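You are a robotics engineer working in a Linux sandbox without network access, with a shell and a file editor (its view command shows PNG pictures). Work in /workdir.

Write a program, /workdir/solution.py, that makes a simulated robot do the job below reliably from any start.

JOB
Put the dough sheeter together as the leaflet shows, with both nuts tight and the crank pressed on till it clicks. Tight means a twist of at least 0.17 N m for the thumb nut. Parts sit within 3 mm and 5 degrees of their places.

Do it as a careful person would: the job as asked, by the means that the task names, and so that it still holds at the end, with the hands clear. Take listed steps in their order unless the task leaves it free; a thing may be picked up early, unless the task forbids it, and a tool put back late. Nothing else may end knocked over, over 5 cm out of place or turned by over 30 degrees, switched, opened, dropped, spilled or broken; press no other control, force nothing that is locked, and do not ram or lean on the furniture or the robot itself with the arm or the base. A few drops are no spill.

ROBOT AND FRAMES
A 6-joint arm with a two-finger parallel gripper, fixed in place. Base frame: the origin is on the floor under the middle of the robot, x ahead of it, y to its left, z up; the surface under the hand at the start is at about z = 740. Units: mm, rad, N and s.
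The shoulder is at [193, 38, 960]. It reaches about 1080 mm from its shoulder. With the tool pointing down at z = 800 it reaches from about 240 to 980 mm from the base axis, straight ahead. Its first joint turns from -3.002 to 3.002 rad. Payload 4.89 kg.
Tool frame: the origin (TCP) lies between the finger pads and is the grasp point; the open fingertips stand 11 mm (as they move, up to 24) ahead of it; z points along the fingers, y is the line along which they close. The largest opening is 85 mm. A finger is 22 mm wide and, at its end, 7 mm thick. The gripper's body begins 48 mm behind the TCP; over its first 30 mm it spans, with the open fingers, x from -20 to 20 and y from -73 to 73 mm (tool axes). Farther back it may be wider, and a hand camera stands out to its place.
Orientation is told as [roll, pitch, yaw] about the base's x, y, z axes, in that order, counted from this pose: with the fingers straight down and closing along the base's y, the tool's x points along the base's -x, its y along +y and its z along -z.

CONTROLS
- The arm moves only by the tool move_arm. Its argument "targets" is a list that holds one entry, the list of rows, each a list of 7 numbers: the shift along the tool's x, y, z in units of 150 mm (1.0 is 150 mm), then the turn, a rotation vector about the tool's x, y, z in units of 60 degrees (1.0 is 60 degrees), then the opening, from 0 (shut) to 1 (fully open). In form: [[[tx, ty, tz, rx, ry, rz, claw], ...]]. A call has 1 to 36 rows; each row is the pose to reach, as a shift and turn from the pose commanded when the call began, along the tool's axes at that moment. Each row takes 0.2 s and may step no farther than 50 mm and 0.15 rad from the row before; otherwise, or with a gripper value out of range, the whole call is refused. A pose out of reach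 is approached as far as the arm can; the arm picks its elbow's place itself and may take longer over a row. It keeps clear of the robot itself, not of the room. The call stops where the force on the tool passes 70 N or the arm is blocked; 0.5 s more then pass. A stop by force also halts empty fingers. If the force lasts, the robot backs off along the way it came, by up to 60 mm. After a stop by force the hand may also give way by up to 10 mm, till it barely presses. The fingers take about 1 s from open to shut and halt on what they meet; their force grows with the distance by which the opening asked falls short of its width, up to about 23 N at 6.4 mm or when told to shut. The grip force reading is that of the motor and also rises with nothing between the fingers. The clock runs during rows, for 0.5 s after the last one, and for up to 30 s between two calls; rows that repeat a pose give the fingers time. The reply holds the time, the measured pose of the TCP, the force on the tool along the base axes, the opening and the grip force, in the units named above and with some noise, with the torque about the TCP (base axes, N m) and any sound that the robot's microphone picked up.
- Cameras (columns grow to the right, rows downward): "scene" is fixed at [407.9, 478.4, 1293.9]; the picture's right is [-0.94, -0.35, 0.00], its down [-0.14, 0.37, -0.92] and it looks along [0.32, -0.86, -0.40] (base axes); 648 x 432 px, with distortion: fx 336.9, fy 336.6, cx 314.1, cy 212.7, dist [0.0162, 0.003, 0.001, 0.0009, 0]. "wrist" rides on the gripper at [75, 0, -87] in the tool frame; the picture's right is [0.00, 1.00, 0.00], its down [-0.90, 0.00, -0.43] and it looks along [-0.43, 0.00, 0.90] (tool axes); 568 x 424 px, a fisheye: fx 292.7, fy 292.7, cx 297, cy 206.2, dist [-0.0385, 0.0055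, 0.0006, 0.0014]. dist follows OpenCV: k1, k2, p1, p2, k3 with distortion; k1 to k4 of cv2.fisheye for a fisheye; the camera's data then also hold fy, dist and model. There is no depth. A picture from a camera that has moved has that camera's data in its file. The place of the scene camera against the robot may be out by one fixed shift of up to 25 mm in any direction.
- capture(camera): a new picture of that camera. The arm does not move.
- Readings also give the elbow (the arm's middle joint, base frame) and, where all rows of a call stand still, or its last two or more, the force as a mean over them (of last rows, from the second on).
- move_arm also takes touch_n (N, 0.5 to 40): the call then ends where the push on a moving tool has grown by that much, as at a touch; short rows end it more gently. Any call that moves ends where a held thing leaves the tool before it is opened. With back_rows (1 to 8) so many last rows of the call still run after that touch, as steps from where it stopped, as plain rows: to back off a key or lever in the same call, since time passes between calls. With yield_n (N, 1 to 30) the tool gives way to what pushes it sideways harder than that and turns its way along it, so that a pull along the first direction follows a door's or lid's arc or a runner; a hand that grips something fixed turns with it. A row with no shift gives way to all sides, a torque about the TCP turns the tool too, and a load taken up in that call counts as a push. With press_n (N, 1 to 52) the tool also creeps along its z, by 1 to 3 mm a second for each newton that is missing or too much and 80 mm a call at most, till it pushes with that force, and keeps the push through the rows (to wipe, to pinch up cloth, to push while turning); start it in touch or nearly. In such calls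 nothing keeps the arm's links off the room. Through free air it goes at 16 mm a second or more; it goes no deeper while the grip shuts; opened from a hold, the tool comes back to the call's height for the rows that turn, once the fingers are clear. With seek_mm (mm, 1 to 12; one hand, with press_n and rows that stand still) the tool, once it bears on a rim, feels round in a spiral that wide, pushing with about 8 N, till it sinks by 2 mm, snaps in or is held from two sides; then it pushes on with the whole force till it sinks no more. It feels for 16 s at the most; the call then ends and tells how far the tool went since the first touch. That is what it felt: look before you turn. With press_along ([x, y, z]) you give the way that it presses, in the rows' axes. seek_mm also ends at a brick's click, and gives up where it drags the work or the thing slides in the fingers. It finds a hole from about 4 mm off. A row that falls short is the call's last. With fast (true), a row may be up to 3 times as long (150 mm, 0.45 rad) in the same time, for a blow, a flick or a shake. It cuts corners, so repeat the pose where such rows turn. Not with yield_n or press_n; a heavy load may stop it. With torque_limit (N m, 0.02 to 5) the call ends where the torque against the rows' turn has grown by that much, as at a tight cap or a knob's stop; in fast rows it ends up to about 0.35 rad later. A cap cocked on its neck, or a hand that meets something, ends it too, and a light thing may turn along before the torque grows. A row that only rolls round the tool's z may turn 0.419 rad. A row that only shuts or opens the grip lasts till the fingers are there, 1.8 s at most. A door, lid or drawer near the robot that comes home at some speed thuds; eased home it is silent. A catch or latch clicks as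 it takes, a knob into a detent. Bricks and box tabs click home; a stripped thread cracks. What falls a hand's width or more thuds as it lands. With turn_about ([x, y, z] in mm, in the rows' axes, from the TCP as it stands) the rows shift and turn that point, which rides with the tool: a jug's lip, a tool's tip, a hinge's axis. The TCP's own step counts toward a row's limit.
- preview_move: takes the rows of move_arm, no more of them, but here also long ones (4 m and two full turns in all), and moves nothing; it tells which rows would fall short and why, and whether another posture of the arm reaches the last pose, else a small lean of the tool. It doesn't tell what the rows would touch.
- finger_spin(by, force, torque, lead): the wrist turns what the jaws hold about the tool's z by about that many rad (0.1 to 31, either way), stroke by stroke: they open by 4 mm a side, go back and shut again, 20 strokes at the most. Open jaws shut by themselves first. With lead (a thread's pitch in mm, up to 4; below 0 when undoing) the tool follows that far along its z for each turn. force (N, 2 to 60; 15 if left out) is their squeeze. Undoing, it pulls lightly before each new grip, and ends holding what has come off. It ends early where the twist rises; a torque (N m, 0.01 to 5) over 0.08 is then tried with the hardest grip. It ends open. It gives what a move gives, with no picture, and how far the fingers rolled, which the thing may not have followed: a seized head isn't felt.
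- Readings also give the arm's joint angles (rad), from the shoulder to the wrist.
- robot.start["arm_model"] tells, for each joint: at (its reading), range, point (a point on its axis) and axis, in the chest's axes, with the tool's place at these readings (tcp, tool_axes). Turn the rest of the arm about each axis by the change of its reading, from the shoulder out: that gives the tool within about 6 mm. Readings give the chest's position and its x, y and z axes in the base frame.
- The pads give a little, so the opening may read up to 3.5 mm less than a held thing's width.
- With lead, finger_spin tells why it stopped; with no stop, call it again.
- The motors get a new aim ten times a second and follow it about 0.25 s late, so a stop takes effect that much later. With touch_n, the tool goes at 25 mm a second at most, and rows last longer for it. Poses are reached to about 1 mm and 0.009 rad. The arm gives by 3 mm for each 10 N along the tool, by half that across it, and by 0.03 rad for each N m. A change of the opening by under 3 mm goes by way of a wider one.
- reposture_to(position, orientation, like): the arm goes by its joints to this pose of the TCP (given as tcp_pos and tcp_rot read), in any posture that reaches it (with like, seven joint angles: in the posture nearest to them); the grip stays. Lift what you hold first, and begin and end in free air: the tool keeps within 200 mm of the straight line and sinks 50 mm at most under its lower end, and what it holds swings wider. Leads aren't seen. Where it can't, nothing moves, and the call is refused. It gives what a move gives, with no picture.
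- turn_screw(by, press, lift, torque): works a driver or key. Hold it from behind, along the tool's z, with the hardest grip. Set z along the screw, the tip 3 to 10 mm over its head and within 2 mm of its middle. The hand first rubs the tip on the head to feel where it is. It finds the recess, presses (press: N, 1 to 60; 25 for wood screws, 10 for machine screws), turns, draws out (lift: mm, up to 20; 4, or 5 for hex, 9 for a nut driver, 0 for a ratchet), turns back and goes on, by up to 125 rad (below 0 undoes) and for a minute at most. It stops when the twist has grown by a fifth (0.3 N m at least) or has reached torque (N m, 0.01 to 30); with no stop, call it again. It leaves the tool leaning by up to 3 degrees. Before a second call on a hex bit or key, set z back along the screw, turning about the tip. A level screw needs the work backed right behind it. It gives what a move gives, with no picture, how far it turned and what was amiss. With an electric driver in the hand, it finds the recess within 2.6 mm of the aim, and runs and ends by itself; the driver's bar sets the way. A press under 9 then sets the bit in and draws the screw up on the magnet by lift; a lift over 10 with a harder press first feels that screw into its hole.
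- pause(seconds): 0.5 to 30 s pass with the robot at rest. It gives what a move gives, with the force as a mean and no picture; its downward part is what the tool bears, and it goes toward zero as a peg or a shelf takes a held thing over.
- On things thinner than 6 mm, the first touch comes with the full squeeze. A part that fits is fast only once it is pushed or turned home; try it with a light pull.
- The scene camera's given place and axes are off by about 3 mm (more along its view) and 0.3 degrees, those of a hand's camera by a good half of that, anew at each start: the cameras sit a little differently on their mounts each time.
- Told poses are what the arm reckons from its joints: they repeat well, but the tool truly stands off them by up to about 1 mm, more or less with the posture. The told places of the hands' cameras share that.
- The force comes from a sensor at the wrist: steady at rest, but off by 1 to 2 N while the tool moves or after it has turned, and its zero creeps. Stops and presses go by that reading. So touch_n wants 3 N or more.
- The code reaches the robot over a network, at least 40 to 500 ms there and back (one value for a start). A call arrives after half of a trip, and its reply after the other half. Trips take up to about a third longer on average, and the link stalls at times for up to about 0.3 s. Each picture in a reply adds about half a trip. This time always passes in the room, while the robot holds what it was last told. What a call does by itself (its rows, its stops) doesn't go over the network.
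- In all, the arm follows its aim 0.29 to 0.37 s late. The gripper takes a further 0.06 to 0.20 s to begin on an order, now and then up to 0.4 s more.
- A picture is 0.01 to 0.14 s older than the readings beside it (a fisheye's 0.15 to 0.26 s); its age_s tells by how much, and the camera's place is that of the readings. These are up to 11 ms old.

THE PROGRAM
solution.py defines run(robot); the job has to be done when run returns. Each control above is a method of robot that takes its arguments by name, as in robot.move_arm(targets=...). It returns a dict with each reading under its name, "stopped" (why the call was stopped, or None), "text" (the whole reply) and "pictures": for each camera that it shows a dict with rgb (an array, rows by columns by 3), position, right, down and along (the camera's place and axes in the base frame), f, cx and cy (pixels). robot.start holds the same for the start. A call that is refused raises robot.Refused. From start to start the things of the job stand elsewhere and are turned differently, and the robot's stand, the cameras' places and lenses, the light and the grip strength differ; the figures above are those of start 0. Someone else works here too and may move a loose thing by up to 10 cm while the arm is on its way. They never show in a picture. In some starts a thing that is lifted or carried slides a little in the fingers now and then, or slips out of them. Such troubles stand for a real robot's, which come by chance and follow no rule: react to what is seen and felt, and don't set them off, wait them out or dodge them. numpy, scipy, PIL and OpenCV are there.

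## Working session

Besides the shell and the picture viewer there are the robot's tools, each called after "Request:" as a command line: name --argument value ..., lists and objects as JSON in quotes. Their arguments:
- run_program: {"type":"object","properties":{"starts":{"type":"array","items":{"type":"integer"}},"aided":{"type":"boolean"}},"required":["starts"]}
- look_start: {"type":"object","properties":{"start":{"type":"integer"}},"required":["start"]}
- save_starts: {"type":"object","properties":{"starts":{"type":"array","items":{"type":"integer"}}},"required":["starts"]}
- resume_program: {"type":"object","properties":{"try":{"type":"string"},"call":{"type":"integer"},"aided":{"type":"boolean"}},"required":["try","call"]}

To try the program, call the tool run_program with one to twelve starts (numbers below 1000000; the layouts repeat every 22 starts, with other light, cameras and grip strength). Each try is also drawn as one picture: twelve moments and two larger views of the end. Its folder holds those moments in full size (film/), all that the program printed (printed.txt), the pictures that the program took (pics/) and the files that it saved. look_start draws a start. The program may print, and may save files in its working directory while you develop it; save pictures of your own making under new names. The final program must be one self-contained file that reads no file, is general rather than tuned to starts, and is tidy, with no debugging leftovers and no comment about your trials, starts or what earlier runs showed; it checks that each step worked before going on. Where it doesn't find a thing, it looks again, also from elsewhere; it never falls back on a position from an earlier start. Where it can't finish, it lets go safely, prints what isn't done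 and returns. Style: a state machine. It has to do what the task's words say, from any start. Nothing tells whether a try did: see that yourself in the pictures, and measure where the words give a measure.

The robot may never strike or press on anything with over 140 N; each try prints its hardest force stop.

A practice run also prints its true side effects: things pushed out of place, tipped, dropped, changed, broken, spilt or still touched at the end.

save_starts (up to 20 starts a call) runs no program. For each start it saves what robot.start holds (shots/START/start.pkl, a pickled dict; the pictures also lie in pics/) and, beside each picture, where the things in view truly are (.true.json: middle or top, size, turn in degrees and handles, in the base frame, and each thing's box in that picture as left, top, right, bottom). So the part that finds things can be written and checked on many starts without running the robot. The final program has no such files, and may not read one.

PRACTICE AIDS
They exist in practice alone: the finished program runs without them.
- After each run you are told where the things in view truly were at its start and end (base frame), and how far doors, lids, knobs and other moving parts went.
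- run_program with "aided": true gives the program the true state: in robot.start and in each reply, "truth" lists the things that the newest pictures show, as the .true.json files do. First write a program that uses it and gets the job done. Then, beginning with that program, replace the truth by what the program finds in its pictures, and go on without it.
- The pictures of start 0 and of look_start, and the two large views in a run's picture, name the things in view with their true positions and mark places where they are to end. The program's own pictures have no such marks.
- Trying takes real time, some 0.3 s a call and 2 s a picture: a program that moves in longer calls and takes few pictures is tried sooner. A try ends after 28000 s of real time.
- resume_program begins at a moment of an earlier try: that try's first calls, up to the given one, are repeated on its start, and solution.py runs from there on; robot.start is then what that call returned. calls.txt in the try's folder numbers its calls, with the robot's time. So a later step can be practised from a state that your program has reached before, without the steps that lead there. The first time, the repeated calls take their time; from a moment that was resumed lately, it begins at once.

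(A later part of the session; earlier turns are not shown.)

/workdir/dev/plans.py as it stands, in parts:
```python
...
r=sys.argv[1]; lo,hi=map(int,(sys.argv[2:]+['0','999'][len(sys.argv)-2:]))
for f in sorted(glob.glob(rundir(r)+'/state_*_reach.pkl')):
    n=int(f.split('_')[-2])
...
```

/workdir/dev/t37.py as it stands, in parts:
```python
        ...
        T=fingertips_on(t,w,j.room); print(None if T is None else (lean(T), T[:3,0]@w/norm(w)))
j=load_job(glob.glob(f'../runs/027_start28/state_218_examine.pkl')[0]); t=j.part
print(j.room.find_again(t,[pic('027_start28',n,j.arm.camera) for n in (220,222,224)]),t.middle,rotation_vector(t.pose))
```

Request:
run_program --starts '[29,30,31,32,33,34,35,36,37]'

```text
start 29: the program ran to its end; ended at 1100 s after 303 calls; force stops 1, the hardest at 78 N; side effects: none; picture: runs/028_start29/film.png
truly, at the start (base frame, mm): feed table middle [785.0, -329.0, 789.0], turned -120.0 degrees; take-off table middle [627.0, -247.0, 772.0], turned -134.0 degrees; flour pan middle [448.0, -671.0, 751.0], turned 46.0 degrees; bed block middle [800.0, -144.0, 751.0], turned 47.0 degrees; bed block middle [309.0, -299.0, 751.0], turned -77.0 degrees; gap block middle [666.0, -463.0, 761.0], turned -1.0 degrees; gap block middle [226.0, -669.0, 761.0], turned 114.0 degrees; top block middle [147.0, -720.0, 750.0], turned -44.0 degrees; top block middle [-17.0, -667.0, 750.0], turned 100.0 degrees; plain roller middle [589.0, -167.0, 774.0], turned -47.0 degrees; drive roller middle [527.0, -122.0, 774.0], turned -37.0 degrees; finger guard middle [327.0, -704.0, 776.0], turned -134.0 degrees; cap bar middle [284.0, -610.0, 746.0], turned 34.0 degrees; cap bar middle [187.0, -493.0, 746.0],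 turned -79.0 degrees; thumb nut middle [138.0, -443.0, 748.0], turned 2.0 degrees; thumb nut middle [240.0, -384.0, 748.0], turned -135.0 degrees
truly, at the end (base frame, mm): feed table middle [785.0, -329.0, 789.0], turned -120.0 degrees; take-off table middle [627.0, -247.0, 772.0], turned -134.0 degrees; flour pan middle [424.0, -445.0, 765.0], turned 45.0 degrees; bed block middle [354.0, -516.0, 811.0], turned 45.0 degrees; bed block middle [494.0, -375.0, 811.0], turned -136.0 degrees; gap block middle [815.0, -135.0, 761.0], turned 90.0 degrees; gap block middle [226.0, -669.0, 761.0], turned 114.0 degrees; top block middle [147.0, -720.0, 750.0], turned -44.0 degrees; top block middle [-17.0, -667.0, 750.0], turned 100.0 degrees; plain roller middle [589.0, -167.0, 774.0], turned 131.0 degrees; drive roller middle [453.0, -433.0, 846.0], turned 56.0 degrees; finger guard middle [326.0, -704.0, 776.0], turned -134.0 degrees; cap bar middle [284.0, -610.0, 746.0], turned 34.0 degrees; cap bar middle [187.0, -493.0, 746.0], turned -79.0 degrees; thumb nut middle [138.0, -443.0, 748.0], turned 2.0 degrees; thumb nut middle [240.0, -384.0, 748.0], turned -135.0 degrees
group 1
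flour pan: DROP row 4
flour pan: DROP row 5
drive roller: DROP row 15
drive roller: it can't be made out
drive roller: it has been moved
drive roller: it can't be made out
drive roller: it can't be made out
drive roller: it can't be made out
drive roller: stopped in row 13: the force on the tool passed its limit at 78 N (the readings are from after the stop); the commanded pose is now the measured one
FAILED drive roller
The dough sheeter is put together.

start 30: the program ran to its end; ended at 525 s after 169 calls; force stops 0; side effects: none; picture: runs/028_start30/film.png
truly, at the start (base frame, mm): feed table middle [614.0, -571.0, 789.0], turned -116.0 degrees; take-off table middle [781.0, -412.0, 772.0], turned -77.0 degrees; flour pan middle [310.0, -703.0, 751.0], turned -127.0 degrees; bed block middle [732.0, -257.0, 751.0], turned -170.0 degrees; bed block middle [189.0, -704.0, 751.0], turned -45.0 degrees; gap block middle [767.0, -186.0, 761.0], turned -20.0 degrees; gap block middle [501.0, -667.0, 761.0], turned 136.0 degrees; top block middle [237.0, -660.0, 750.0], turned -115.0 degrees; top block middle [283.0, -621.0, 750.0], turned 53.0 degrees; plain roller middle [605.0, -225.0, 774.0], turned -42.0 degrees; drive roller middle [539.0, -186.0, 774.0], turned -32.0 degrees; finger guard middle [399.0, -756.0, 776.0], turned -143.0 degrees; cap bar middle [206.0, -575.0, 746.0], turned 155.0 degrees; cap bar middle [316.0, -395.0, 746.0], turned 148.0 degrees; thumb nut middle [396.0, -309.0, 748.0], turned -139.0 degrees; thumb nut middle [110.0, -566.0, 748.0], turned 70.0 degrees
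truly, at the end (base frame, mm): feed table middle [614.0, -571.0, 789.0], turned -116.0 degrees; take-off table middle [781.0, -412.0, 772.0], turned -77.0 degrees; flour pan middle [310.0, -703.0, 751.0], turned -127.0 degrees; bed block middle [355.0, -587.0, 811.0], turned -135.0 degrees; bed block middle [495.0, -446.0, 811.0], turned 45.0 degrees; gap block middle [767.0, -186.0, 761.0], turned -20.0 degrees; gap block middle [501.0, -667.0, 761.0], turned 136.0 degrees; top block middle [237.0, -660.0, 750.0], turned -115.0 degrees; top block middle [283.0, -621.0, 750.0], turned 53.0 degrees; plain roller middle [605.0, -225.0, 774.0], turned 137.0 degrees; drive roller middle [413.0, -528.0, 822.0], turned 135.0 degrees; finger guard middle [445.0, -536.0, 882.0], turned -135.0 degrees; cap bar middle [206.0, -575.0, 746.0], turned 155.0 degrees; cap bar middle [316.0, -395.0, 746.0], turned 148.0 degrees; thumb nut middle [396.0, -309.0, 748.0], turned -139.0 degrees; thumb nut middle [110.0, -566.0, 748.0], turned 70.0 degrees
group 0
drive roller: DROP row 0
drive roller: DROP row 11
finger guard: DROP row 11
finger guard: it isn't in its place
finger guard: DROP row 1
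The dough sheeter is put together.

start 31: the program ran to its end; ended at 913 s after 236 calls; force stops 0; side effects: none; picture: runs/028_start31/film.png
truly, at the start (base frame, mm): feed table middle [786.0, -493.0, 789.0], turned 73.0 degrees; take-off table middle [710.0, -375.0, 772.0], turned -134.0 degrees; flour pan middle [371.0, -751.0, 751.0], turned -135.0 degrees; bed block middle [903.0, -352.0, 751.0], turned -166.0 degrees; bed block middle [217.0, -703.0, 751.0], turned -114.0 degrees; gap block middle [823.0, -363.0, 761.0], turned -134.0 degrees; gap block middle [296.0, -864.0, 761.0], turned 138.0 degrees; top block middle [665.0, -685.0, 750.0], turned 12.0 degrees; top block middle [284.0, -723.0, 750.0], turned -69.0 degrees; plain roller middle [678.0, -272.0, 774.0], turned -46.0 degrees; drive roller middle [614.0, -228.0, 774.0], turned -35.0 degrees; finger guard middle [511.0, -799.0, 776.0], turned -130.0 degrees; cap bar middle [414.0, -422.0, 746.0], turned 137.0 degrees; cap bar middle [354.0, -658.0, 746.0], turned 163.0 degrees; thumb nut middle [555.0, -368.0, 748.0], turned 125.0 degrees; thumb nut middle [702.0, -601.0, 748.0], turned -84.0 degrees
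truly, at the end (base frame, mm): feed table middle [786.0, -493.0, 789.0], turned 73.0 degrees; take-off table middle [710.0, -375.0, 772.0], turned -134.0 degrees; flour pan middle [371.0, -751.0, 751.0], turned -135.0 degrees; bed block middle [460.0, -621.0, 811.0], turned -135.0 degrees; bed block middle [600.0, -482.0, 811.0], turned -136.0 degrees; gap block middle [823.0, -363.0, 761.0], turned -134.0 degrees; gap block middle [296.0, -864.0, 761.0], turned 138.0 degrees; top block middle [665.0, -685.0, 750.0], turned 12.0 degrees; top block middle [284.0, -723.0, 750.0], turned -69.0 degrees; plain roller middle [676.0, -273.0, 774.0], turned -47.0 degrees; drive roller middle [613.0, -278.0, 770.0], turned -47.0 degrees; finger guard middle [550.0, -572.0, 882.0], turned -135.0 degrees; cap bar middle [255.0, -627.0, 746.0], turned 180.0 degrees; cap bar middle [354.0, -658.0, 746.0], turned 163.0 degrees; thumb nut middle [815.0, -107.0, 748.0], turned 159.0 degrees; thumb nut middle [702.0, -601.0, 748.0], turned -84.0 degrees
group 0
left bed block: it has been moved
drive roller: DROP row 8
FAILED drive roller
finger guard: DROP row 15
The dough sheeter is put together.

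start 32: the program ran to its end; ended at 517 s after 154 calls; force stops 0; side effects: none; picture: runs/028_start32/film.png
truly, at the start (base frame, mm): feed table middle [745.0, -533.0, 789.0], turned -26.0 degrees; take-off table middle [651.0, -432.0, 772.0], turned 52.0 degrees; flour pan middle [349.0, -803.0, 751.0], turned -135.0 degrees; bed block middle [799.0, -318.0, 751.0], turned -36.0 degrees; bed block middle [535.0, -777.0, 751.0], turned 108.0 degrees; gap block middle [895.0, -438.0, 761.0], turned -129.0 degrees; gap block middle [158.0, -633.0, 761.0], turned -41.0 degrees; top block middle [234.0, -880.0, 750.0], turned 73.0 degrees; top block middle [448.0, -883.0, 750.0], turned 24.0 degrees; plain roller middle [619.0, -325.0, 774.0], turned -38.0 degrees; drive roller middle [550.0, -290.0, 774.0], turned -28.0 degrees; finger guard middle [391.0, -845.0, 776.0], turned -133.0 degrees; cap bar middle [288.0, -615.0, 746.0], turned -106.0 degrees; cap bar middle [208.0, -689.0, 746.0], turned -101.0 degrees; thumb nut middle [640.0, -726.0, 748.0], turned 33.0 degrees; thumb nut middle [397.0, -433.0, 748.0], turned -91.0 degrees
truly, at the end (base frame, mm): feed table middle [748.0, -536.0, 789.0], turned -26.0 degrees; take-off table middle [669.0, -450.0, 772.0], turned 54.0 degrees; flour pan middle [349.0, -803.0, 751.0], turned -135.0 degrees; bed block middle [565.0, -516.0, 811.0], turned -135.0 degrees; bed block middle [425.0, -656.0, 811.0], turned 45.0 degrees; gap block middle [895.0, -438.0, 761.0], turned -129.0 degrees; gap block middle [158.0, -633.0, 761.0], turned -41.0 degrees; top block middle [234.0, -880.0, 750.0], turned 73.0 degrees; top block middle [448.0, -883.0, 750.0], turned 24.0 degrees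; plain roller middle [616.0, -322.0, 774.0], turned 139.0 degrees; drive roller middle [483.0, -598.0, 822.0], turned 135.0 degrees; finger guard middle [516.0, -605.0, 897.0], turned -135.0 degrees; cap bar middle [288.0, -615.0, 746.0], turned -106.0 degrees; cap bar middle [208.0, -689.0, 746.0], turned -101.0 degrees; thumb nut middle [640.0, -726.0, 748.0], turned 33.0 degrees; thumb nut middle [397.0, -433.0, 748.0], turned -91.0 degrees
group 0
drive roller: DROP row 6
drive roller: DROP row 12
drive roller: it can't be made out
finger guard: DROP row 15
The dough sheeter is put together.

start 33: the program ran to its end; ended at 529 s after 166 calls; force stops 0; side effects: none; picture: runs/028_start33/film.png
truly, at the start (base frame, mm): feed table middle [785.0, -511.0, 789.0], turned 36.0 degrees; take-off table middle [702.0, -401.0, 772.0], turned 68.0 degrees; flour pan middle [246.0, -812.0, 751.0], turned -119.0 degrees; bed block middle [796.0, -271.0, 751.0], turned -85.0 degrees; bed block middle [241.0, -714.0, 751.0], turned -34.0 degrees; gap block middle [677.0, -578.0, 761.0], turned -105.0 degrees; gap block middle [115.0, -905.0, 761.0], turned 12.0 degrees; top block middle [452.0, -823.0, 750.0], turned 73.0 degrees; top block middle [156.0, -631.0, 750.0], turned 27.0 degrees; plain roller middle [555.0, -319.0, 774.0], turned -40.0 degrees; drive roller middle [487.0, -282.0, 774.0], turned -29.0 degrees; finger guard middle [318.0, -849.0, 776.0], turned -135.0 degrees; cap bar middle [219.0, -657.0, 746.0], turned -48.0 degrees; cap bar middle [336.0, -449.0, 746.0], turned -19.0 degrees; thumb nut middle [114.0, -659.0, 748.0], turned -19.0 degrees; thumb nut middle [182.0, -568.0, 748.0], turned -2.0 degrees
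truly, at the end (base frame, mm): feed table middle [785.0, -511.0, 789.0], turned 36.0 degrees; take-off table middle [702.0, -401.0, 772.0], turned 68.0 degrees; flour pan middle [246.0, -812.0, 751.0], turned -119.0 degrees; bed block middle [354.0, -658.0, 811.0], turned -135.0 degrees; bed block middle [495.0, -517.0, 811.0], turned 45.0 degrees; gap block middle [677.0, -578.0, 761.0], turned -105.0 degrees; gap block middle [115.0, -905.0, 761.0], turned 12.0 degrees; top block middle [452.0, -823.0, 750.0], turned 73.0 degrees; top block middle [156.0, -631.0, 750.0], turned 27.0 degrees; plain roller middle [557.0, -320.0, 774.0], turned 139.0 degrees; drive roller middle [412.0, -600.0, 822.0], turned -45.0 degrees; finger guard middle [444.0, -607.0, 882.0], turned -135.0 degrees; cap bar middle [219.0, -657.0, 746.0], turned -48.0 degrees; cap bar middle [336.0, -449.0, 746.0], turned -19.0 degrees; thumb nut middle [114.0, -659.0, 748.0], turned -19.0 degrees; thumb nut middle [182.0, -568.0, 748.0], turned -2.0 degrees
group 0
drive roller: DROP row 5
drive roller: DROP row 2
finger guard: DROP row 12
finger guard: DROP row 6
finger guard: it isn't in its place
The dough sheeter is put together.

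start 34: the program ran to its end; ended at 502 s after 157 calls; force stops 0; side effects: none; picture: runs/028_start34/film.png
truly, at the start (base frame, mm): feed table middle [706.0, -423.0, 789.0], turned -105.0 degrees; take-off table middle [609.0, -333.0, 772.0], turned -131.0 degrees; flour pan middle [324.0, -664.0, 751.0], turned -124.0 degrees; bed block middle [805.0, -525.0, 751.0], turned 58.0 degrees; bed block middle [247.0, -517.0, 751.0], turned 65.0 degrees; gap block middle [796.0, -181.0, 761.0], turned 84.0 degrees; gap block middle [229.0, -618.0, 761.0], turned 132.0 degrees; top block middle [533.0, -607.0, 750.0], turned -14.0 degrees; top block middle [160.0, -717.0, 750.0], turned 11.0 degrees; plain roller middle [646.0, -176.0, 774.0], turned -48.0 degrees; drive roller middle [585.0, -130.0, 774.0], turned -38.0 degrees; finger guard middle [369.0, -759.0, 776.0], turned -150.0 degrees; cap bar middle [282.0, -434.0, 746.0], turned -167.0 degrees; cap bar middle [197.0, -539.0, 746.0], turned -141.0 degrees; thumb nut middle [432.0, -249.0, 748.0], turned 136.0 degrees; thumb nut middle [126.0, -546.0, 748.0], turned -7.0 degrees
truly, at the end (base frame, mm): feed table middle [706.0, -423.0, 789.0], turned -105.0 degrees; take-off table middle [621.0, -338.0, 769.0], turned -134.0 degrees; flour pan middle [460.0, -481.0, 765.0], turned 45.0 degrees; bed block middle [389.0, -551.0, 811.0], turned 45.0 degrees; bed block middle [530.0, -411.0, 811.0], turned 45.0 degrees; gap block middle [796.0, -181.0, 761.0], turned 84.0 degrees; gap block middle [229.0, -617.0, 761.0], turned 130.0 degrees; top block middle [533.0, -607.0, 750.0], turned -14.0 degrees; top block middle [160.0, -717.0, 750.0], turned 11.0 degrees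; plain roller middle [646.0, -174.0, 774.0], turned 130.0 degrees; drive roller middle [448.0, -492.0, 822.0], turned -45.0 degrees; finger guard middle [369.0, -759.0, 776.0], turned -150.0 degrees; cap bar middle [282.0, -434.0, 746.0], turned -167.0 degrees; cap bar middle [197.0, -539.0, 746.0], turned -141.0 degrees; thumb nut middle [432.0, -249.0, 748.0], turned 136.0 degrees; thumb nut middle [126.0, -546.0, 748.0], turned -7.0 degrees
group 1
flour pan: DROP row 9
flour pan: DROP row 7
drive roller: DROP row 14
drive roller: DROP row 1
The dough sheeter is put together.

start 35: the program ran to its end; ended at 709 s after 200 calls; force stops 0; side effects: none; picture: runs/028_start35/film.png
truly, at the start (base frame, mm): feed table middle [916.0, -400.0, 789.0], turned 140.0 degrees; take-off table middle [722.0, -371.0, 772.0], turned -139.0 degrees; flour pan middle [723.0, -600.0, 751.0], turned -140.0 degrees; bed block middle [925.0, -264.0, 751.0], turned -131.0 degrees; bed block middle [619.0, -706.0, 751.0], turned 170.0 degrees; gap block middle [853.0, -455.0, 761.0], turned -7.0 degrees; gap block middle [308.0, -761.0, 761.0], turned -107.0 degrees; top block middle [477.0, -344.0, 750.0], turned 58.0 degrees; top block middle [390.0, -483.0, 750.0], turned -59.0 degrees; plain roller middle [725.0, -241.0, 774.0], turned -38.0 degrees; drive roller middle [657.0, -206.0, 774.0], turned -28.0 degrees; finger guard middle [436.0, -796.0, 776.0], turned -118.0 degrees; cap bar middle [382.0, -627.0, 746.0], turned 157.0 degrees; cap bar middle [213.0, -781.0, 746.0], turned 51.0 degrees; thumb nut middle [612.0, -359.0, 748.0], turned 126.0 degrees; thumb nut middle [459.0, -435.0, 748.0], turned 135.0 degrees
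truly, at the end (base frame, mm): feed table middle [916.0, -400.0, 789.0], turned 140.0 degrees; take-off table middle [737.0, -390.0, 772.0], turned -145.0 degrees; flour pan middle [566.0, -516.0, 765.0], turned 45.0 degrees; bed block middle [495.0, -586.0, 811.0], turned -135.0 degrees; bed block middle [636.0, -446.0, 811.0], turned -135.0 degrees; gap block middle [853.0, -455.0, 761.0], turned -7.0 degrees; top block middle [835.0, -47.0, 750.0], turned 90.0 degrees; top block middle [390.0, -483.0, 750.0], turned -59.0 degrees; plain roller middle [725.0, -241.0, 774.0], turned 140.0 degrees; drive roller middle [651.0, -379.0, 770.0], turned 110.0 degrees; finger guard middle [436.0, -796.0, 776.0], turned -118.0 degrees; cap bar middle [382.0, -627.0, 746.0], turned 157.0 degrees; thumb nut middle [612.0, -359.0, 748.0], turned 126.0 degrees; roller rest middle [696.0, -217.0, 756.0], turned -130.0 degrees
group 1
flour pan: DROP row 10
flour pan: DROP row 4
drive roller: DROP row 12
drive roller: there is no way to get at it
drive roller: there is no way to get at it
drive roller: there is no way to get at it
drive roller: it isn't where it was
FAILED drive roller
The dough sheeter is put together.

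start 36: the program ran to its end; ended at 619 s after 206 calls; force stops 0; side effects: none; picture: runs/028_start36/film.png
truly, at the start (base frame, mm): feed table middle [831.0, -338.0, 789.0], turned 119.0 degrees; take-off table middle [894.0, -253.0, 772.0], turned -45.0 degrees; flour pan middle [344.0, -635.0, 751.0], turned -126.0 degrees; bed block middle [817.0, -126.0, 751.0], turned 151.0 degrees; bed block middle [386.0, -496.0, 751.0], turned -81.0 degrees; gap block middle [752.0, -488.0, 761.0], turned -129.0 degrees; gap block middle [634.0, -613.0, 761.0], turned 167.0 degrees; top block middle [113.0, -647.0, 750.0], turned -142.0 degrees; top block middle [240.0, -740.0, 750.0], turned -23.0 degrees; plain roller middle [689.0, -124.0, 774.0], turned -45.0 degrees; drive roller middle [626.0, -80.0, 774.0], turned -35.0 degrees; finger guard middle [433.0, -720.0, 776.0], turned -146.0 degrees; cap bar middle [218.0, -430.0, 746.0], turned 135.0 degrees; cap bar middle [298.0, -456.0, 746.0], turned -35.0 degrees; thumb nut middle [513.0, -219.0, 748.0], turned -174.0 degrees; thumb nut middle [393.0, -322.0, 748.0], turned 33.0 degrees
truly, at the end (base frame, mm): feed table middle [831.0, -338.0, 789.0], turned 119.0 degrees; take-off table middle [894.0, -253.0, 772.0], turned -45.0 degrees; flour pan middle [327.0, -632.0, 751.0], turned -113.0 degrees; bed block middle [460.0, -481.0, 811.0], turned 45.0 degrees; bed block middle [601.0, -340.0, 811.0], turned -135.0 degrees; gap block middle [752.0, -488.0, 761.0], turned -129.0 degrees; gap block middle [649.0, -633.0, 761.0], turned 121.0 degrees; top block middle [113.0, -647.0, 750.0], turned -142.0 degrees; top block middle [240.0, -740.0, 750.0], turned -23.0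 degrees; plain roller middle [689.0, -123.0, 774.0], turned -48.0 degrees; drive roller middle [518.0, -423.0, 822.0], turned 135.0 degrees; finger guard middle [617.0, -602.0, 746.0], turned -133.0 degrees; cap bar middle [218.0, -430.0, 746.0], turned 135.0 degrees; cap bar middle [298.0, -456.0, 746.0], turned -35.0 degrees; thumb nut middle [502.0, -148.0, 748.0], turned 167.0 degrees; thumb nut middle [393.0, -322.0, 748.0], turned 33.0 degrees
group 0
drive roller: DROP row 3
drive roller: DROP row 12
finger guard: DROP row 9
finger guard: DROP row 13
finger guard: it has been moved
finger guard: it has been moved
finger guard: it has been moved
finger guard: it has been moved
finger guard: it has been moved
FAILED finger guard
The dough sheeter is put together.

start 37: the program ran to its end; ended at 520 s after 174 calls; force stops 0; side effects: none; picture: runs/028_start37/film.png
truly, at the start (base frame, mm): feed table middle [654.0, -488.0, 789.0], turned -131.0 degrees; take-off table middle [632.0, -396.0, 772.0], turned -135.0 degrees; flour pan middle [273.0, -801.0, 751.0], turned -129.0 degrees; bed block middle [712.0, -534.0, 751.0], turned -32.0 degrees; bed block middle [129.0, -642.0, 751.0], turned 24.0 degrees; gap block middle [765.0, -310.0, 761.0], turned -49.0 degrees; gap block middle [95.0, -924.0, 761.0], turned 177.0 degrees; top block middle [249.0, -973.0, 750.0], turned -178.0 degrees; top block middle [395.0, -885.0, 750.0], turned -91.0 degrees; plain roller middle [562.0, -339.0, 774.0], turned -52.0 degrees; drive roller middle [504.0, -289.0, 774.0], turned -42.0 degrees; finger guard middle [316.0, -849.0, 776.0], turned -135.0 degrees; cap bar middle [223.0, -691.0, 746.0], turned 152.0 degrees; cap bar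 middle [149.0, -784.0, 746.0], turned -71.0 degrees; thumb nut middle [545.0, -710.0, 748.0], turned 152.0 degrees; thumb nut middle [455.0, -768.0, 748.0], turned 109.0 degrees
truly, at the end (base frame, mm): feed table middle [654.0, -488.0, 789.0], turned -131.0 degrees; take-off table middle [632.0, -396.0, 772.0], turned -135.0 degrees; flour pan middle [425.0, -587.0, 765.0], turned 45.0 degrees; bed block middle [354.0, -657.0, 811.0], turned 45.0 degrees; bed block middle [495.0, -517.0, 811.0], turned 45.0 degrees; gap block middle [765.0, -310.0, 761.0], turned -49.0 degrees; gap block middle [95.0, -924.0, 761.0], turned 177.0 degrees; top block middle [249.0, -973.0, 750.0], turned -178.0 degrees; top block middle [395.0, -885.0, 750.0], turned -91.0 degrees; plain roller middle [562.0, -340.0, 774.0], turned -54.0 degrees; drive roller middle [413.0, -598.0, 822.0], turned 135.0 degrees; finger guard middle [316.0, -849.0, 776.0], turned -135.0 degrees; cap bar middle [223.0, -691.0, 746.0], turned 152.0 degrees; cap bar middle [149.0, -784.0, 746.0], turned -71.0 degrees; thumb nut middle [545.0, -710.0, 748.0], turned 152.0 degrees; thumb nut middle [455.0, -768.0, 748.0], turned 109.0 degrees
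group 1
flour pan: DROP row 13
flour pan: DROP row 0
right bed block: it has been moved
drive roller: DROP row 1
drive roller: DROP row 5
The dough sheeter is put together.
```

```bash
cd /workdir/runs; F='grep -v likeness'; tail -25 028_start32/log.txt | $F | cut -c1-150; echo; awk '/DROP/{f=1} f' 028_start31/log.txt | $F | grep -A7 "^NUDGE" | sed "s/'press_along': [^]]*]//" | cut -c1-150 | head -70
```

```text
      fit reach ( 0.38  0.42  0.00 | 0.00  0.00 -0.07) 
    #142 t486 move_a12 {'touch_n': 6} p[257.2 108.2  70.2] F[-0.5 -0.2  0.1] M[ 0.04 -0.07  0.  ] w28.4 g0  
GRASP [finger guard] call 142 cpu 190
    #143 t488 move_a3  p[257.3 108.3  70.4] F[-0.5  0.1  0.5] M[-0.01 -0.06 -0.01] w12.0 g43  
    #144 t490 move_a5  p[257.  108.4  90.4] F[-0.6  0.  -0.8] M[ 0.01 -0.09 -0.03] w12.0 g43  
CARRY [finger guard] call 144 cpu 190
    #145 t494 move_a17  p[  0.3  28.6 226. ] F[ 0.4  0.1 -0.2] M[-0.01  0.07  0.  ] w21.6 g0  
    #146 t496 move_a3  p[  0.2  28.5 226.2] F[ 0.6 -0.  -0.5] M[ 0.02  0.09 -0.01] w0.0 g34  
TROUBLE DROP row 15
RECOVER [finger guard] call 146 cpu 191
    #147 t498 move_a6  p[ -0.   28.7 271.8] F[ 0.9 -0.5 -0.4] M[ 0.06  0.14 -0.02] w0.0 g35  
    #148 t501 move_a3  p[ -0.   28.7 271.6] F[ 0.6 -0.3 -0.3] M[ 0.03  0.1  -0.02] w84.8 g0  
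VERIFY [finger guard] call 148 cpu 191
      guides finger guard ('(-0.02 -0.76 24.84 | 0.03  0.00  0.00)', '0.68')
    #150 t508 move_a28  p[ 41.5   6.2 314.5] F[-4.8  6.4 -1.8] M[-1.13 -0.56  0.05] w84.8 g0  
      guides finger guard ('( 0.04 -0.71 15.69 | 0.12 -0.16  0.07)', '0.44')
    #152 t515 move_a26  p[-47.   18.4 314.9] F[ 0.6  0.8 -0.9] M[-0.13  0.04 -0.02] w84.8 g0  
      guides finger guard ('(-0.12 -0.64  1.46 |-0.09  0.17  0.11)', '0.37')
CHOOSE [finger guard] call 153 cpu 192
FINISH [finger guard] call 153 cpu 192
    #154 t517 move_a2  p[-47.   18.4 314.9] F[ 0.6  0.8 -0.8] M[-0.13  0.04 -0.02] w84.8 g0  
END mount ( 0.25 -0.07 -2.51 |-0.13  0.06 -0.04) calls 154 cpu 192 wall 989 left 0 MB 273

NUDGE [drive roller] call 113 cpu 122
    #114 t383 move_a26  p[-262.9 -134.4  133.2] F[-4.8 -1.8  3.8] M[ 0.34 -0.74  0.15] w0.0 g23  
    #115 t385 move_a7  p[-264.5 -134.4   93.9] F[-5.7 -2.5  3.9] M[ 0.47 -0.9   0.15] w0.0 g23  
    #116 t390 move_a36 {'touch_n': 4} p[-264.4 -134.    73.2] F[-0.3  0.3  0. ] M[-0.06 -0.04 -0.01] w0.0 g23 row 24: touch 
    #117 t398 move_a31 {'press_n': 6, } p[-219.2 -136.4   73.3] F[-2.9  0.2  5.5] M[-0.05 -0.02 -0.02] w0.0 g21  
    #118 t400 move_a6  p[-218.8 -136.6  116.5] F[-0.4  0.1 -0.9] M[-0.02 -0.06 -0.03] w0.0 g23  
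    #119 t402 move_a3  p[-218.9 -136.6  116.5] F[-0.2  0.1 -0.7] M[-0.   -0.03 -0.01] w85.3 g0  
CHOOSE [drive roller] call 119 cpu 124
--
NUDGE [drive roller] call 127 cpu 151
    #128 t456 move_a26  p[-251.7 -142.6  133.1] F[ 0.8  0.2 -0.9] M[-0.04  0.11 -0.02] w0.0 g23  
    #129 t458 move_a6  p[-263.1 -134.9   93.8] F[ 0.4 -0.1 -0. ] M[0.03 0.08 0.  ] w0.0 g24  
    #130 t464 move_a36 {'touch_n': 4} p[-263.2 -134.8   73.3] F[-0.2 -0.2  0.1] M[-0.   -0.03 -0.01] w0.0 g24 row 25: touch 
    #131 t471 move_a31 {'press_n': 6, } p[-218.2 -136.8   73.4] F[-3.6 -0.1  5.4] M[-0.02 -0.12 -0.03] w0.0 g22  
    #132 t473 move_a6  p[-217.5 -137.3  116.2] F[-0.4  0.1 -0.8] M[-0.01 -0.05 -0.02] w0.0 g24  
    #133 t476 move_a3  p[-217.5 -137.3  116.2] F[ 0.   0.1 -0.9] M[ 0.    0.01 -0.01] w85.3 g0  
CHOOSE [drive roller] call 133 cpu 153
--
NUDGE [drive roller] call 141 cpu 175
    #142 t524 move_a26  p[-260.9 -135.4  135.3] F[0.4 0.2 0.2] M[-0.04  0.05 -0.02] w0.0 g23  
    #143 t526 move_a7  p[-262.4 -135.8   94.1] F[-0.1 -0.1  0.3] M[ 0.01 -0.    0.  ] w0.0 g23  
    #144 t532 move_a36 {'touch_n': 4} p[-262.4 -135.8   73.2] F[-0.1  0.2  0.5] M[-0.04 -0.01 -0.01] w0.0 g21 row 25: touch 
    #145 t539 move_a31 {'press_n': 6, } p[-217.5 -137.5   73.2] F[-3.6  0.1  7.4] M[-0.04  0.01 -0.02] w0.0 g21  
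    #146 t541 move_a6  p[-216.7 -137.3  116. ] F[-0.4 -0.1 -1.2] M[ 0.02 -0.05 -0.02] w0.0 g23  
    #147 t544 move_a3  p[-216.7 -137.3  116. ] F[-0.5 -0.1 -1. ] M[ 0.02 -0.08 -0.03] w85.3 g0  
CHOOSE [drive roller] call 147 cpu 177
--
NUDGE [drive roller] call 155 cpu 197
    #156 t592 move_a26  p[-259.7 -134.8  133.6] F[ 0.4  0.4 -0.6] M[-0.08  0.06 -0.02] w0.0 g24  
    #157 t594 move_a7  p[-261.6 -135.4   93.7] F[-0.2  0.2 -0.3] M[-0.04 -0.05 -0.01] w0.0 g24  
    #158 t599 move_a36 {'touch_n': 4} p[-261.6 -135.4   73.3] F[ 0.1 -0.2  0.8] M[ 0.01  0.01 -0.01] w0.0 g21 row 24: touch 
    #159 t606 move_a31 {'press_n': 6, } p[-216.3 -137.2   73.3] F[-2.7 -0.3  6.1] M[ 0.03  0.06 -0.01] w0.0 g21  
    #160 t608 move_a6  p[-215.1 -137.3  116.5] F[-0.1 -0.1 -0.5] M[ 0.02 -0.01 -0.02] w0.0 g24  
    #161 t611 move_a3  p[-215.1 -137.3  116.5] F[ 0.3 -0.3 -0.5] M[ 0.05  0.05 -0.01] w84.8 g0  
CHOOSE [drive roller] call 161 cpu 199
--
NUDGE [drive roller] call 169 cpu 219
    #170 t658 move_a26  p[-249.4 -142.2  133. ] F[ 0.7  0.1 -0.4] M[-0.01  0.1   0.  ] w0.0 g17  
    #171 t660 move_a6  p[-261.  -135.2   94.4] F[0.2 0.1 0.4] M[-0.03  0.03  0.01] w0.0 g17  
    #172 t665 move_a36 {'touch_n': 4} p[-260.8 -135.4   73.4] F[-0.1 -0.4  0.2] M[ 0.03  0.   -0.02] w0.0 g21 row 25: touch 
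    #173 t672 move_a31 {'press_n': 6, } p[-215.7 -136.8   73.5] F[-3.  -0.   5.6] M[-0.01 -0.01 -0.02] w0.0 g21  
    #174 t674 move_a6  p[-215.2 -137.4  116.2] F[ 0.1  0.  -0.9] M[ 0.01  0.04 -0.02] w0.0 g17  
    #175 t677 move_a3  p[-215.3 -137.3  116.3] F[ 0.   0.1 -1. ] M[-0.03  0.01 -0.02] w84.8 g0  
CHOOSE [drive roller] call 175 cpu 221
--
NUDGE [drive roller] call 201 cpu 263
    #202 t792 move_a26  p[-250.3 -142.9  132. ] F[-0.8 -0.4  0.1] M[ 0.11 -0.13  0.02] w0.0 g23  
    #203 t794 move_a6  p[-260.2 -135.2   93.8] F[-1.3 -0.6  0.5] M[ 0.12 -0.21  0.03] w0.0 g22  
    #204 t800 move_a36 {'touch_n': 4} p[-260.1 -135.4   73.4] F[-0.2 -0.4  0.2] M[ 0.01 -0.    0.  ] w0.0 g21 row 25: touch 
    #205 t807 move_a31 {'press_n': 6, } p[-215.1 -137.3   73.4] F[-3.6 -0.1  5.5] M[-0.04 -0.06 -0.02] w0.0 g21  
    #206 t809 move_a6  p[-214.  -137.6  115.5] F[ 0.   0.1 -0.9] M[-0.03  0.   -0.02] w0.0 g23  
    #207 t812 move_a3  p[-214.  -137.6  115.5] F[-0.1  0.2 -1.1] M[-0.02 -0.01 -0.04] w85.3 g0  
CHOOSE [drive roller] call 207 cpu 265
--
NUDGE [drive roller] call 215 cpu 282
    #216 t856 move_a26  p[-250.8 -138.4  131.5] F[ 1.  -0.1 -0.8] M[0.02 0.15 0.  ] w0.0 g25  
    #217 t858 move_a5  p[-258.  -135.3   94.3] F[ 0.2 -0.1 -0.3] M[0.   0.03 0.  ] w0.0 g25  
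    #218 t864 move_a36 {'touch_n': 4} p[-257.9 -135.3   73.3] F[0.1 0.4 0.2] M[-0.07  0.03  0.  ] w0.0 g21 row 24: touch 
    #219 t871 move_a31 {'press_n': 6, } p[-212.6 -137.3   73.4] F[-3.1 -0.4  6.3] M[-0.   -0.03 -0.03] w0.0 g21  
    #220 t873 move_a6  p[-212.6 -137.5  116.1] F[ 0.5  0.2 -0.7] M[-0.04  0.09 -0.03] w0.0 g25  
    #221 t875 move_a3  p[-212.6 -137.5  116.2] F[ 0.1  0.1 -0.5] M[-0.02  0.04 -0.03] w85.3 g0  
CHOOSE [drive roller] call 221 cpu 284
```

```bash
cd /workdir/dev; export OMP_NUM_THREADS=1; grep -h "guides" ../runs/02[1678]*/log.txt ../runs/019*/log.txt | sed "s/.*guides //; s/ ('.*, '/ /; s/')//; s/left //; s/right //" | grep -v None | awk '{s=$NF; $NF=""; print s, $0}' | sort -n | head -12; for s in 29 35 36; do grep "TROUBLE" -A1 ../runs/028_start$s/log.txt | grep -v "^--" | paste - - | sed 's/RECOVER.*call//' | cut -c1-70 | tr '\n' ';'; echo;  ls ../runs/028_start$s/pic_[12]*{examine,reach}* | sed 's/.*pic_//; s/_examine.pkl/e/; s/_reach.pkl/r/' | sort | tr '\n' ' '; echo; done
```

```text
0.37 finger guard 
0.44 crank 
0.44 crank 
0.44 finger guard 
0.45 crank 
0.46 crank 
0.46 crank 
0.46 crank 
0.47 crank 
0.47 crank 
0.48 crank 
0.48 crank 
TROUBLE DROP row 4	 41 cpu 53;TROUBLE DROP row 5	 56 cpu 61;TROUBLE DROP row 15	 118 cpu 82;TROUBLE it can't be made out	 126 cpu 125;TROUBLE it has been moved	 175 cpu 225;TROUBLE it can't be made out	 183 cpu 246;TROUBLE it can't be made out	 227 cpu 338;TROUBLE it can't be made out	 275 cpu 421;TROUBLE stopped in row 13: the force on the tool passed its limit at 7;
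113r 122e 124e 126e 150e 152e 154e 156r 169e 171e 173e 175r 179e 181e 183e 207e 209e 211e 223e 225e 227e 255e 257e 259e 271e 273e 275e 299e 
TROUBLE DROP row 10	 41 cpu 50;TROUBLE DROP row 4	 57 cpu 70;TROUBLE DROP row 12	 119 cpu 100;TROUBLE there is no way to get at it	 127 cpu 132;TROUBLE there is no way to get at it	 135 cpu 148;TROUBLE there is no way to get at it	 143 cpu 163;TROUBLE it isn't where it was	 145 cpu 166;
114r 123e 125e 127e 131e 133e 135e 139e 141e 143e 169e 171e 173e 175r 186e 188e 190e 192r 
TROUBLE DROP row 3	 92 cpu 63;TROUBLE DROP row 12	 107 cpu 79;TROUBLE DROP row 9	 140 cpu 106;TROUBLE DROP row 13	 155 cpu 122;TROUBLE it has been moved	 165 cpu 132;TROUBLE it has been moved	 175 cpu 140;TROUBLE it has been moved	 185 cpu 149;TROUBLE it has been moved	 195 cpu 158;TROUBLE it has been moved	 205 cpu 166;
100e 102r 111e 113e 115e 117r 135r 144e 146e 148e 150r 159e 161e 163e 165r 169e 171e 173e 175r 179e 181e 183e 185r 189e 191e 193e 195r 199e 201e 203e 205r 
```

```bash
cd /workdir/dev; wc -l src/*; diff -r src_1400 src
```

```text
  205 src/1_geometry.py
  264 src/2_things.py
  308 src/3_vision.py
  165 src/4_arm.py
  201 src/5_room.py
  180 src/6_planner.py
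  406 src/7_job.py
    3 src/8_run.py
   91 src/9_dev.py
 1823 total
diff -r src_1400/1_geometry.py src/1_geometry.py
65a66,70
> def heading_of(vector):
>     """The turn about z that takes x toward the vector."""
>     return turn(Z, np.degrees(np.arctan2(vector[1], vector[0])))
> 
> 
diff -r src_1400/2_things.py src/2_things.py
117c117
<     cradle = Shape([(-108, 108, -38, 38, -CRADLE_HEIGHT, -23), *mirrored((87, 99, -16, 16, -23, 0))])
---
>     cradle = Shape([(-114, 114, -38, 38, -CRADLE_HEIGHT, -24), *mirrored((94, 106, -9, 9, -24, 0))])
diff -r src_1400/4_arm.py src/4_arm.py
113a114,116
>     def in_tool_axes(self, way):
>         return (way @ self.aim[:3, :3]).tolist()
> 
153c156
<         self.follow([self.aim] * rows, press_n=force, press_along=(way @ self.aim[:3, :3]).tolist(), **options)
---
>         self.follow([self.aim] * rows, press_n=force, press_along=self.in_tool_axes(way), **options)
diff -r src_1400/5_room.py src/5_room.py
168,170c168,171
<         expected = self.homes.get(kind) if thing.upset else thing.pose
<         if expected is not None:
<             found.append(rated(best_fit(kind, [expected], pictures, others, 2).pose, 0.08 * thing.handled))
---
>         expected = [(thing.pose, -0.05 if thing.upset else 0.08 * thing.handled)]
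>         if thing.upset and kind in self.homes:
>             expected.append((self.homes[kind], 0.08 * thing.handled))
>         found += [rated(best_fit(kind, [pose], pictures, others, 2).pose, credit) for pose, credit in expected]
diff -r src_1400/6_planner.py src/6_planner.py
3a4
> RUN_UP = 6  # how far behind a thing's middle a stroke begins
131a133,162
>     return None
> 
> 
> def plan_stroke(thing, room):
>     """A free way along the table that gives the fingers room round the thing, or leads toward such room; or None."""
>     kind, obstacles, spot = thing.kind, room.obstacles(thing), room.free_spot(thing)
> 
>     def overlap(way):
>         return max(0, -thing.hull.at(shift(way + 4 * Z)).gap(obstacles))
> 
>     def gives_room(way):
>         poses = [shift(way) @ thing.pose @ turned for turned in kind.alike]
>         return any(hold_at(grip, poses, obstacles, plays=(5,)) for grip in kind.grips)
> 
>     ways = [apply(heading_of(thing.pose[:3, 0]) @ turn(Z, angle), length * X)
>             for length in (10, 20, 40) for angle in (90, -90, 0, 180, 45, -45, 135, -135)]
>     ways = [way for way in ways if max(overlap(way / 2), overlap(way)) < overlap(0) + 1
>             and room.on_table(Thing(kind, shift(2 * way + 4 * Z) @ thing.pose))]
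>     toward_room = min(ways, key=lambda way: norm(thing.middle + way - spot), default=None)
>     return next(filter(gives_room, ways), toward_room)
> 
> 
> def fingertips_on(thing, way, room):
>     """A free pose with the shut fingertips on the thing, for a stroke along the way; or None."""
>     spot, obstacles = shift(thing.top - RUN_UP * way / norm(way)), room.obstacles(thing)
>     for slant, depth, angle in itertools.product((0, 15, 30), (8, -6), (0, 180, 90, 270)):
>         outward = about(heading_of(thing.middle - SHOULDER), turn(Y, -slant))
>         tool = spot @ outward @ heading_of(way) @ turn(Z, angle) @ DOWN @ shift(-fingertip(0) * Z)
>         if clearance(shift(-depth * Z) @ tool, hand(0), obstacles) > 1:
>             return tool
diff -r src_1400/7_job.py src/7_job.py
184c184
<         """Plans the grip; where there is no room for one, the part or a neighbour is moved first."""
---
>         """Plans the grip and the way to the seat."""
186,188c186,192
<         if not self.plan and self.in_guides(self.part.pose):
<             self.setbacks[self.step] += 1
<             return self.nudge
---
>         self.setbacks[self.step] += not (self.plan and self.plan.final)
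>         if self.plan:
>             return self.reach
>         return self.nudge if self.in_guides(self.part.pose) else self.make_room
> 
>     def make_room(self):
>         """Plans to move the part or a neighbour to a free spot."""
191,196c195,200
<             if not self.plan and gaps[thing] < 70 and (thing.upset or not (thing.kind.stand or thing.handled)):
<                 self.part, self.plan = thing, plan_clearing(thing, self.room)
<         if not self.plan:
<             raise Trouble("there is no way to grip it")
<         self.setbacks[self.step] += not self.plan.final
<         return self.reach
---
>             if gaps[thing] < 70 and (thing.upset or not (thing.kind.stand or thing.handled)):
>                 self.plan = plan_clearing(thing, self.room)
>                 if self.plan:
>                     self.part = thing
>                     return self.reach
>         return self.nudge
199,204c203,207
<         """Strokes a part that has come to rest beside its seat into it, with the shut fingertips."""
<         frame, obstacles, shut = self.room.frame, self.room.obstacles(self.part), hand(0)
<         aside = frame.pose[:3, :3] @ (self.off_seat(self.part.pose) * (1, 1, 0))
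<         place = shift(self.part.top + aside + (fingertip(0) - 8) * Z - origin(frame.pose)) @ frame.pose
<         tool = max((place @ way @ DOWN for way in turns(Z, 90)), key=lambda tool: clearance(tool, shut, obstacles))
<         if clearance(tool, shut, obstacles) < 1:
---
>         """Strokes a part that can't be gripped with the shut fingertips: into its seat, or to where there is room."""
>         part, room, beside_seat = self.part, self.room, self.in_guides(self.part.pose)
>         way = -room.frame.pose[:3, :2] @ self.off_seat(part.pose)[:2] if beside_seat else plan_stroke(part, room)
>         tool = None if way is None else fingertips_on(part, way, room)
>         if tool is None:
207,209c210,214
<         self.travel(shift(25 * Z) @ tool)
<         if self.arm.feel(tool, 4, 1):
<             self.arm.follow(straight(self.arm.aim, shift(-1.5 * aside) @ self.arm.aim, 1), press_n=6)
---
>         self.travel(shift(20 * Z) @ tool)
>         if self.arm.feel(shift(-np.ptp(part.corners[:, 2]) * Z) @ tool, 4, 1):
>             stroke = shift(way * (1 + RUN_UP / norm(way)))
>             self.arm.follow(straight(self.arm.aim, stroke @ self.arm.aim, 1.5), press_n=6,
>                             press_along=self.arm.in_tool_axes(-Z))
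212,213c217,221
<         self.room.loose.remove(self.part)
<         return self.verify
---
>         if beside_seat:
>             room.loose.remove(part)
>             return self.verify
>         part.pose, part.upset = shift(way) @ part.pose, True
>         return self.choose
diff -r src_1400/9_dev.py src/9_dev.py
60c60
< _STATES = 'nudge lower tighten examine survey choose locate prepare reach grasp carry align set_down insert screw press_on release verify finish recover give_up push_home inspect tamp search'.split()
---
> _STATES = 'make_room nudge lower tighten examine survey choose locate prepare reach grasp carry align set_down insert screw press_on release verify finish recover give_up push_home inspect tamp search'.split()
```

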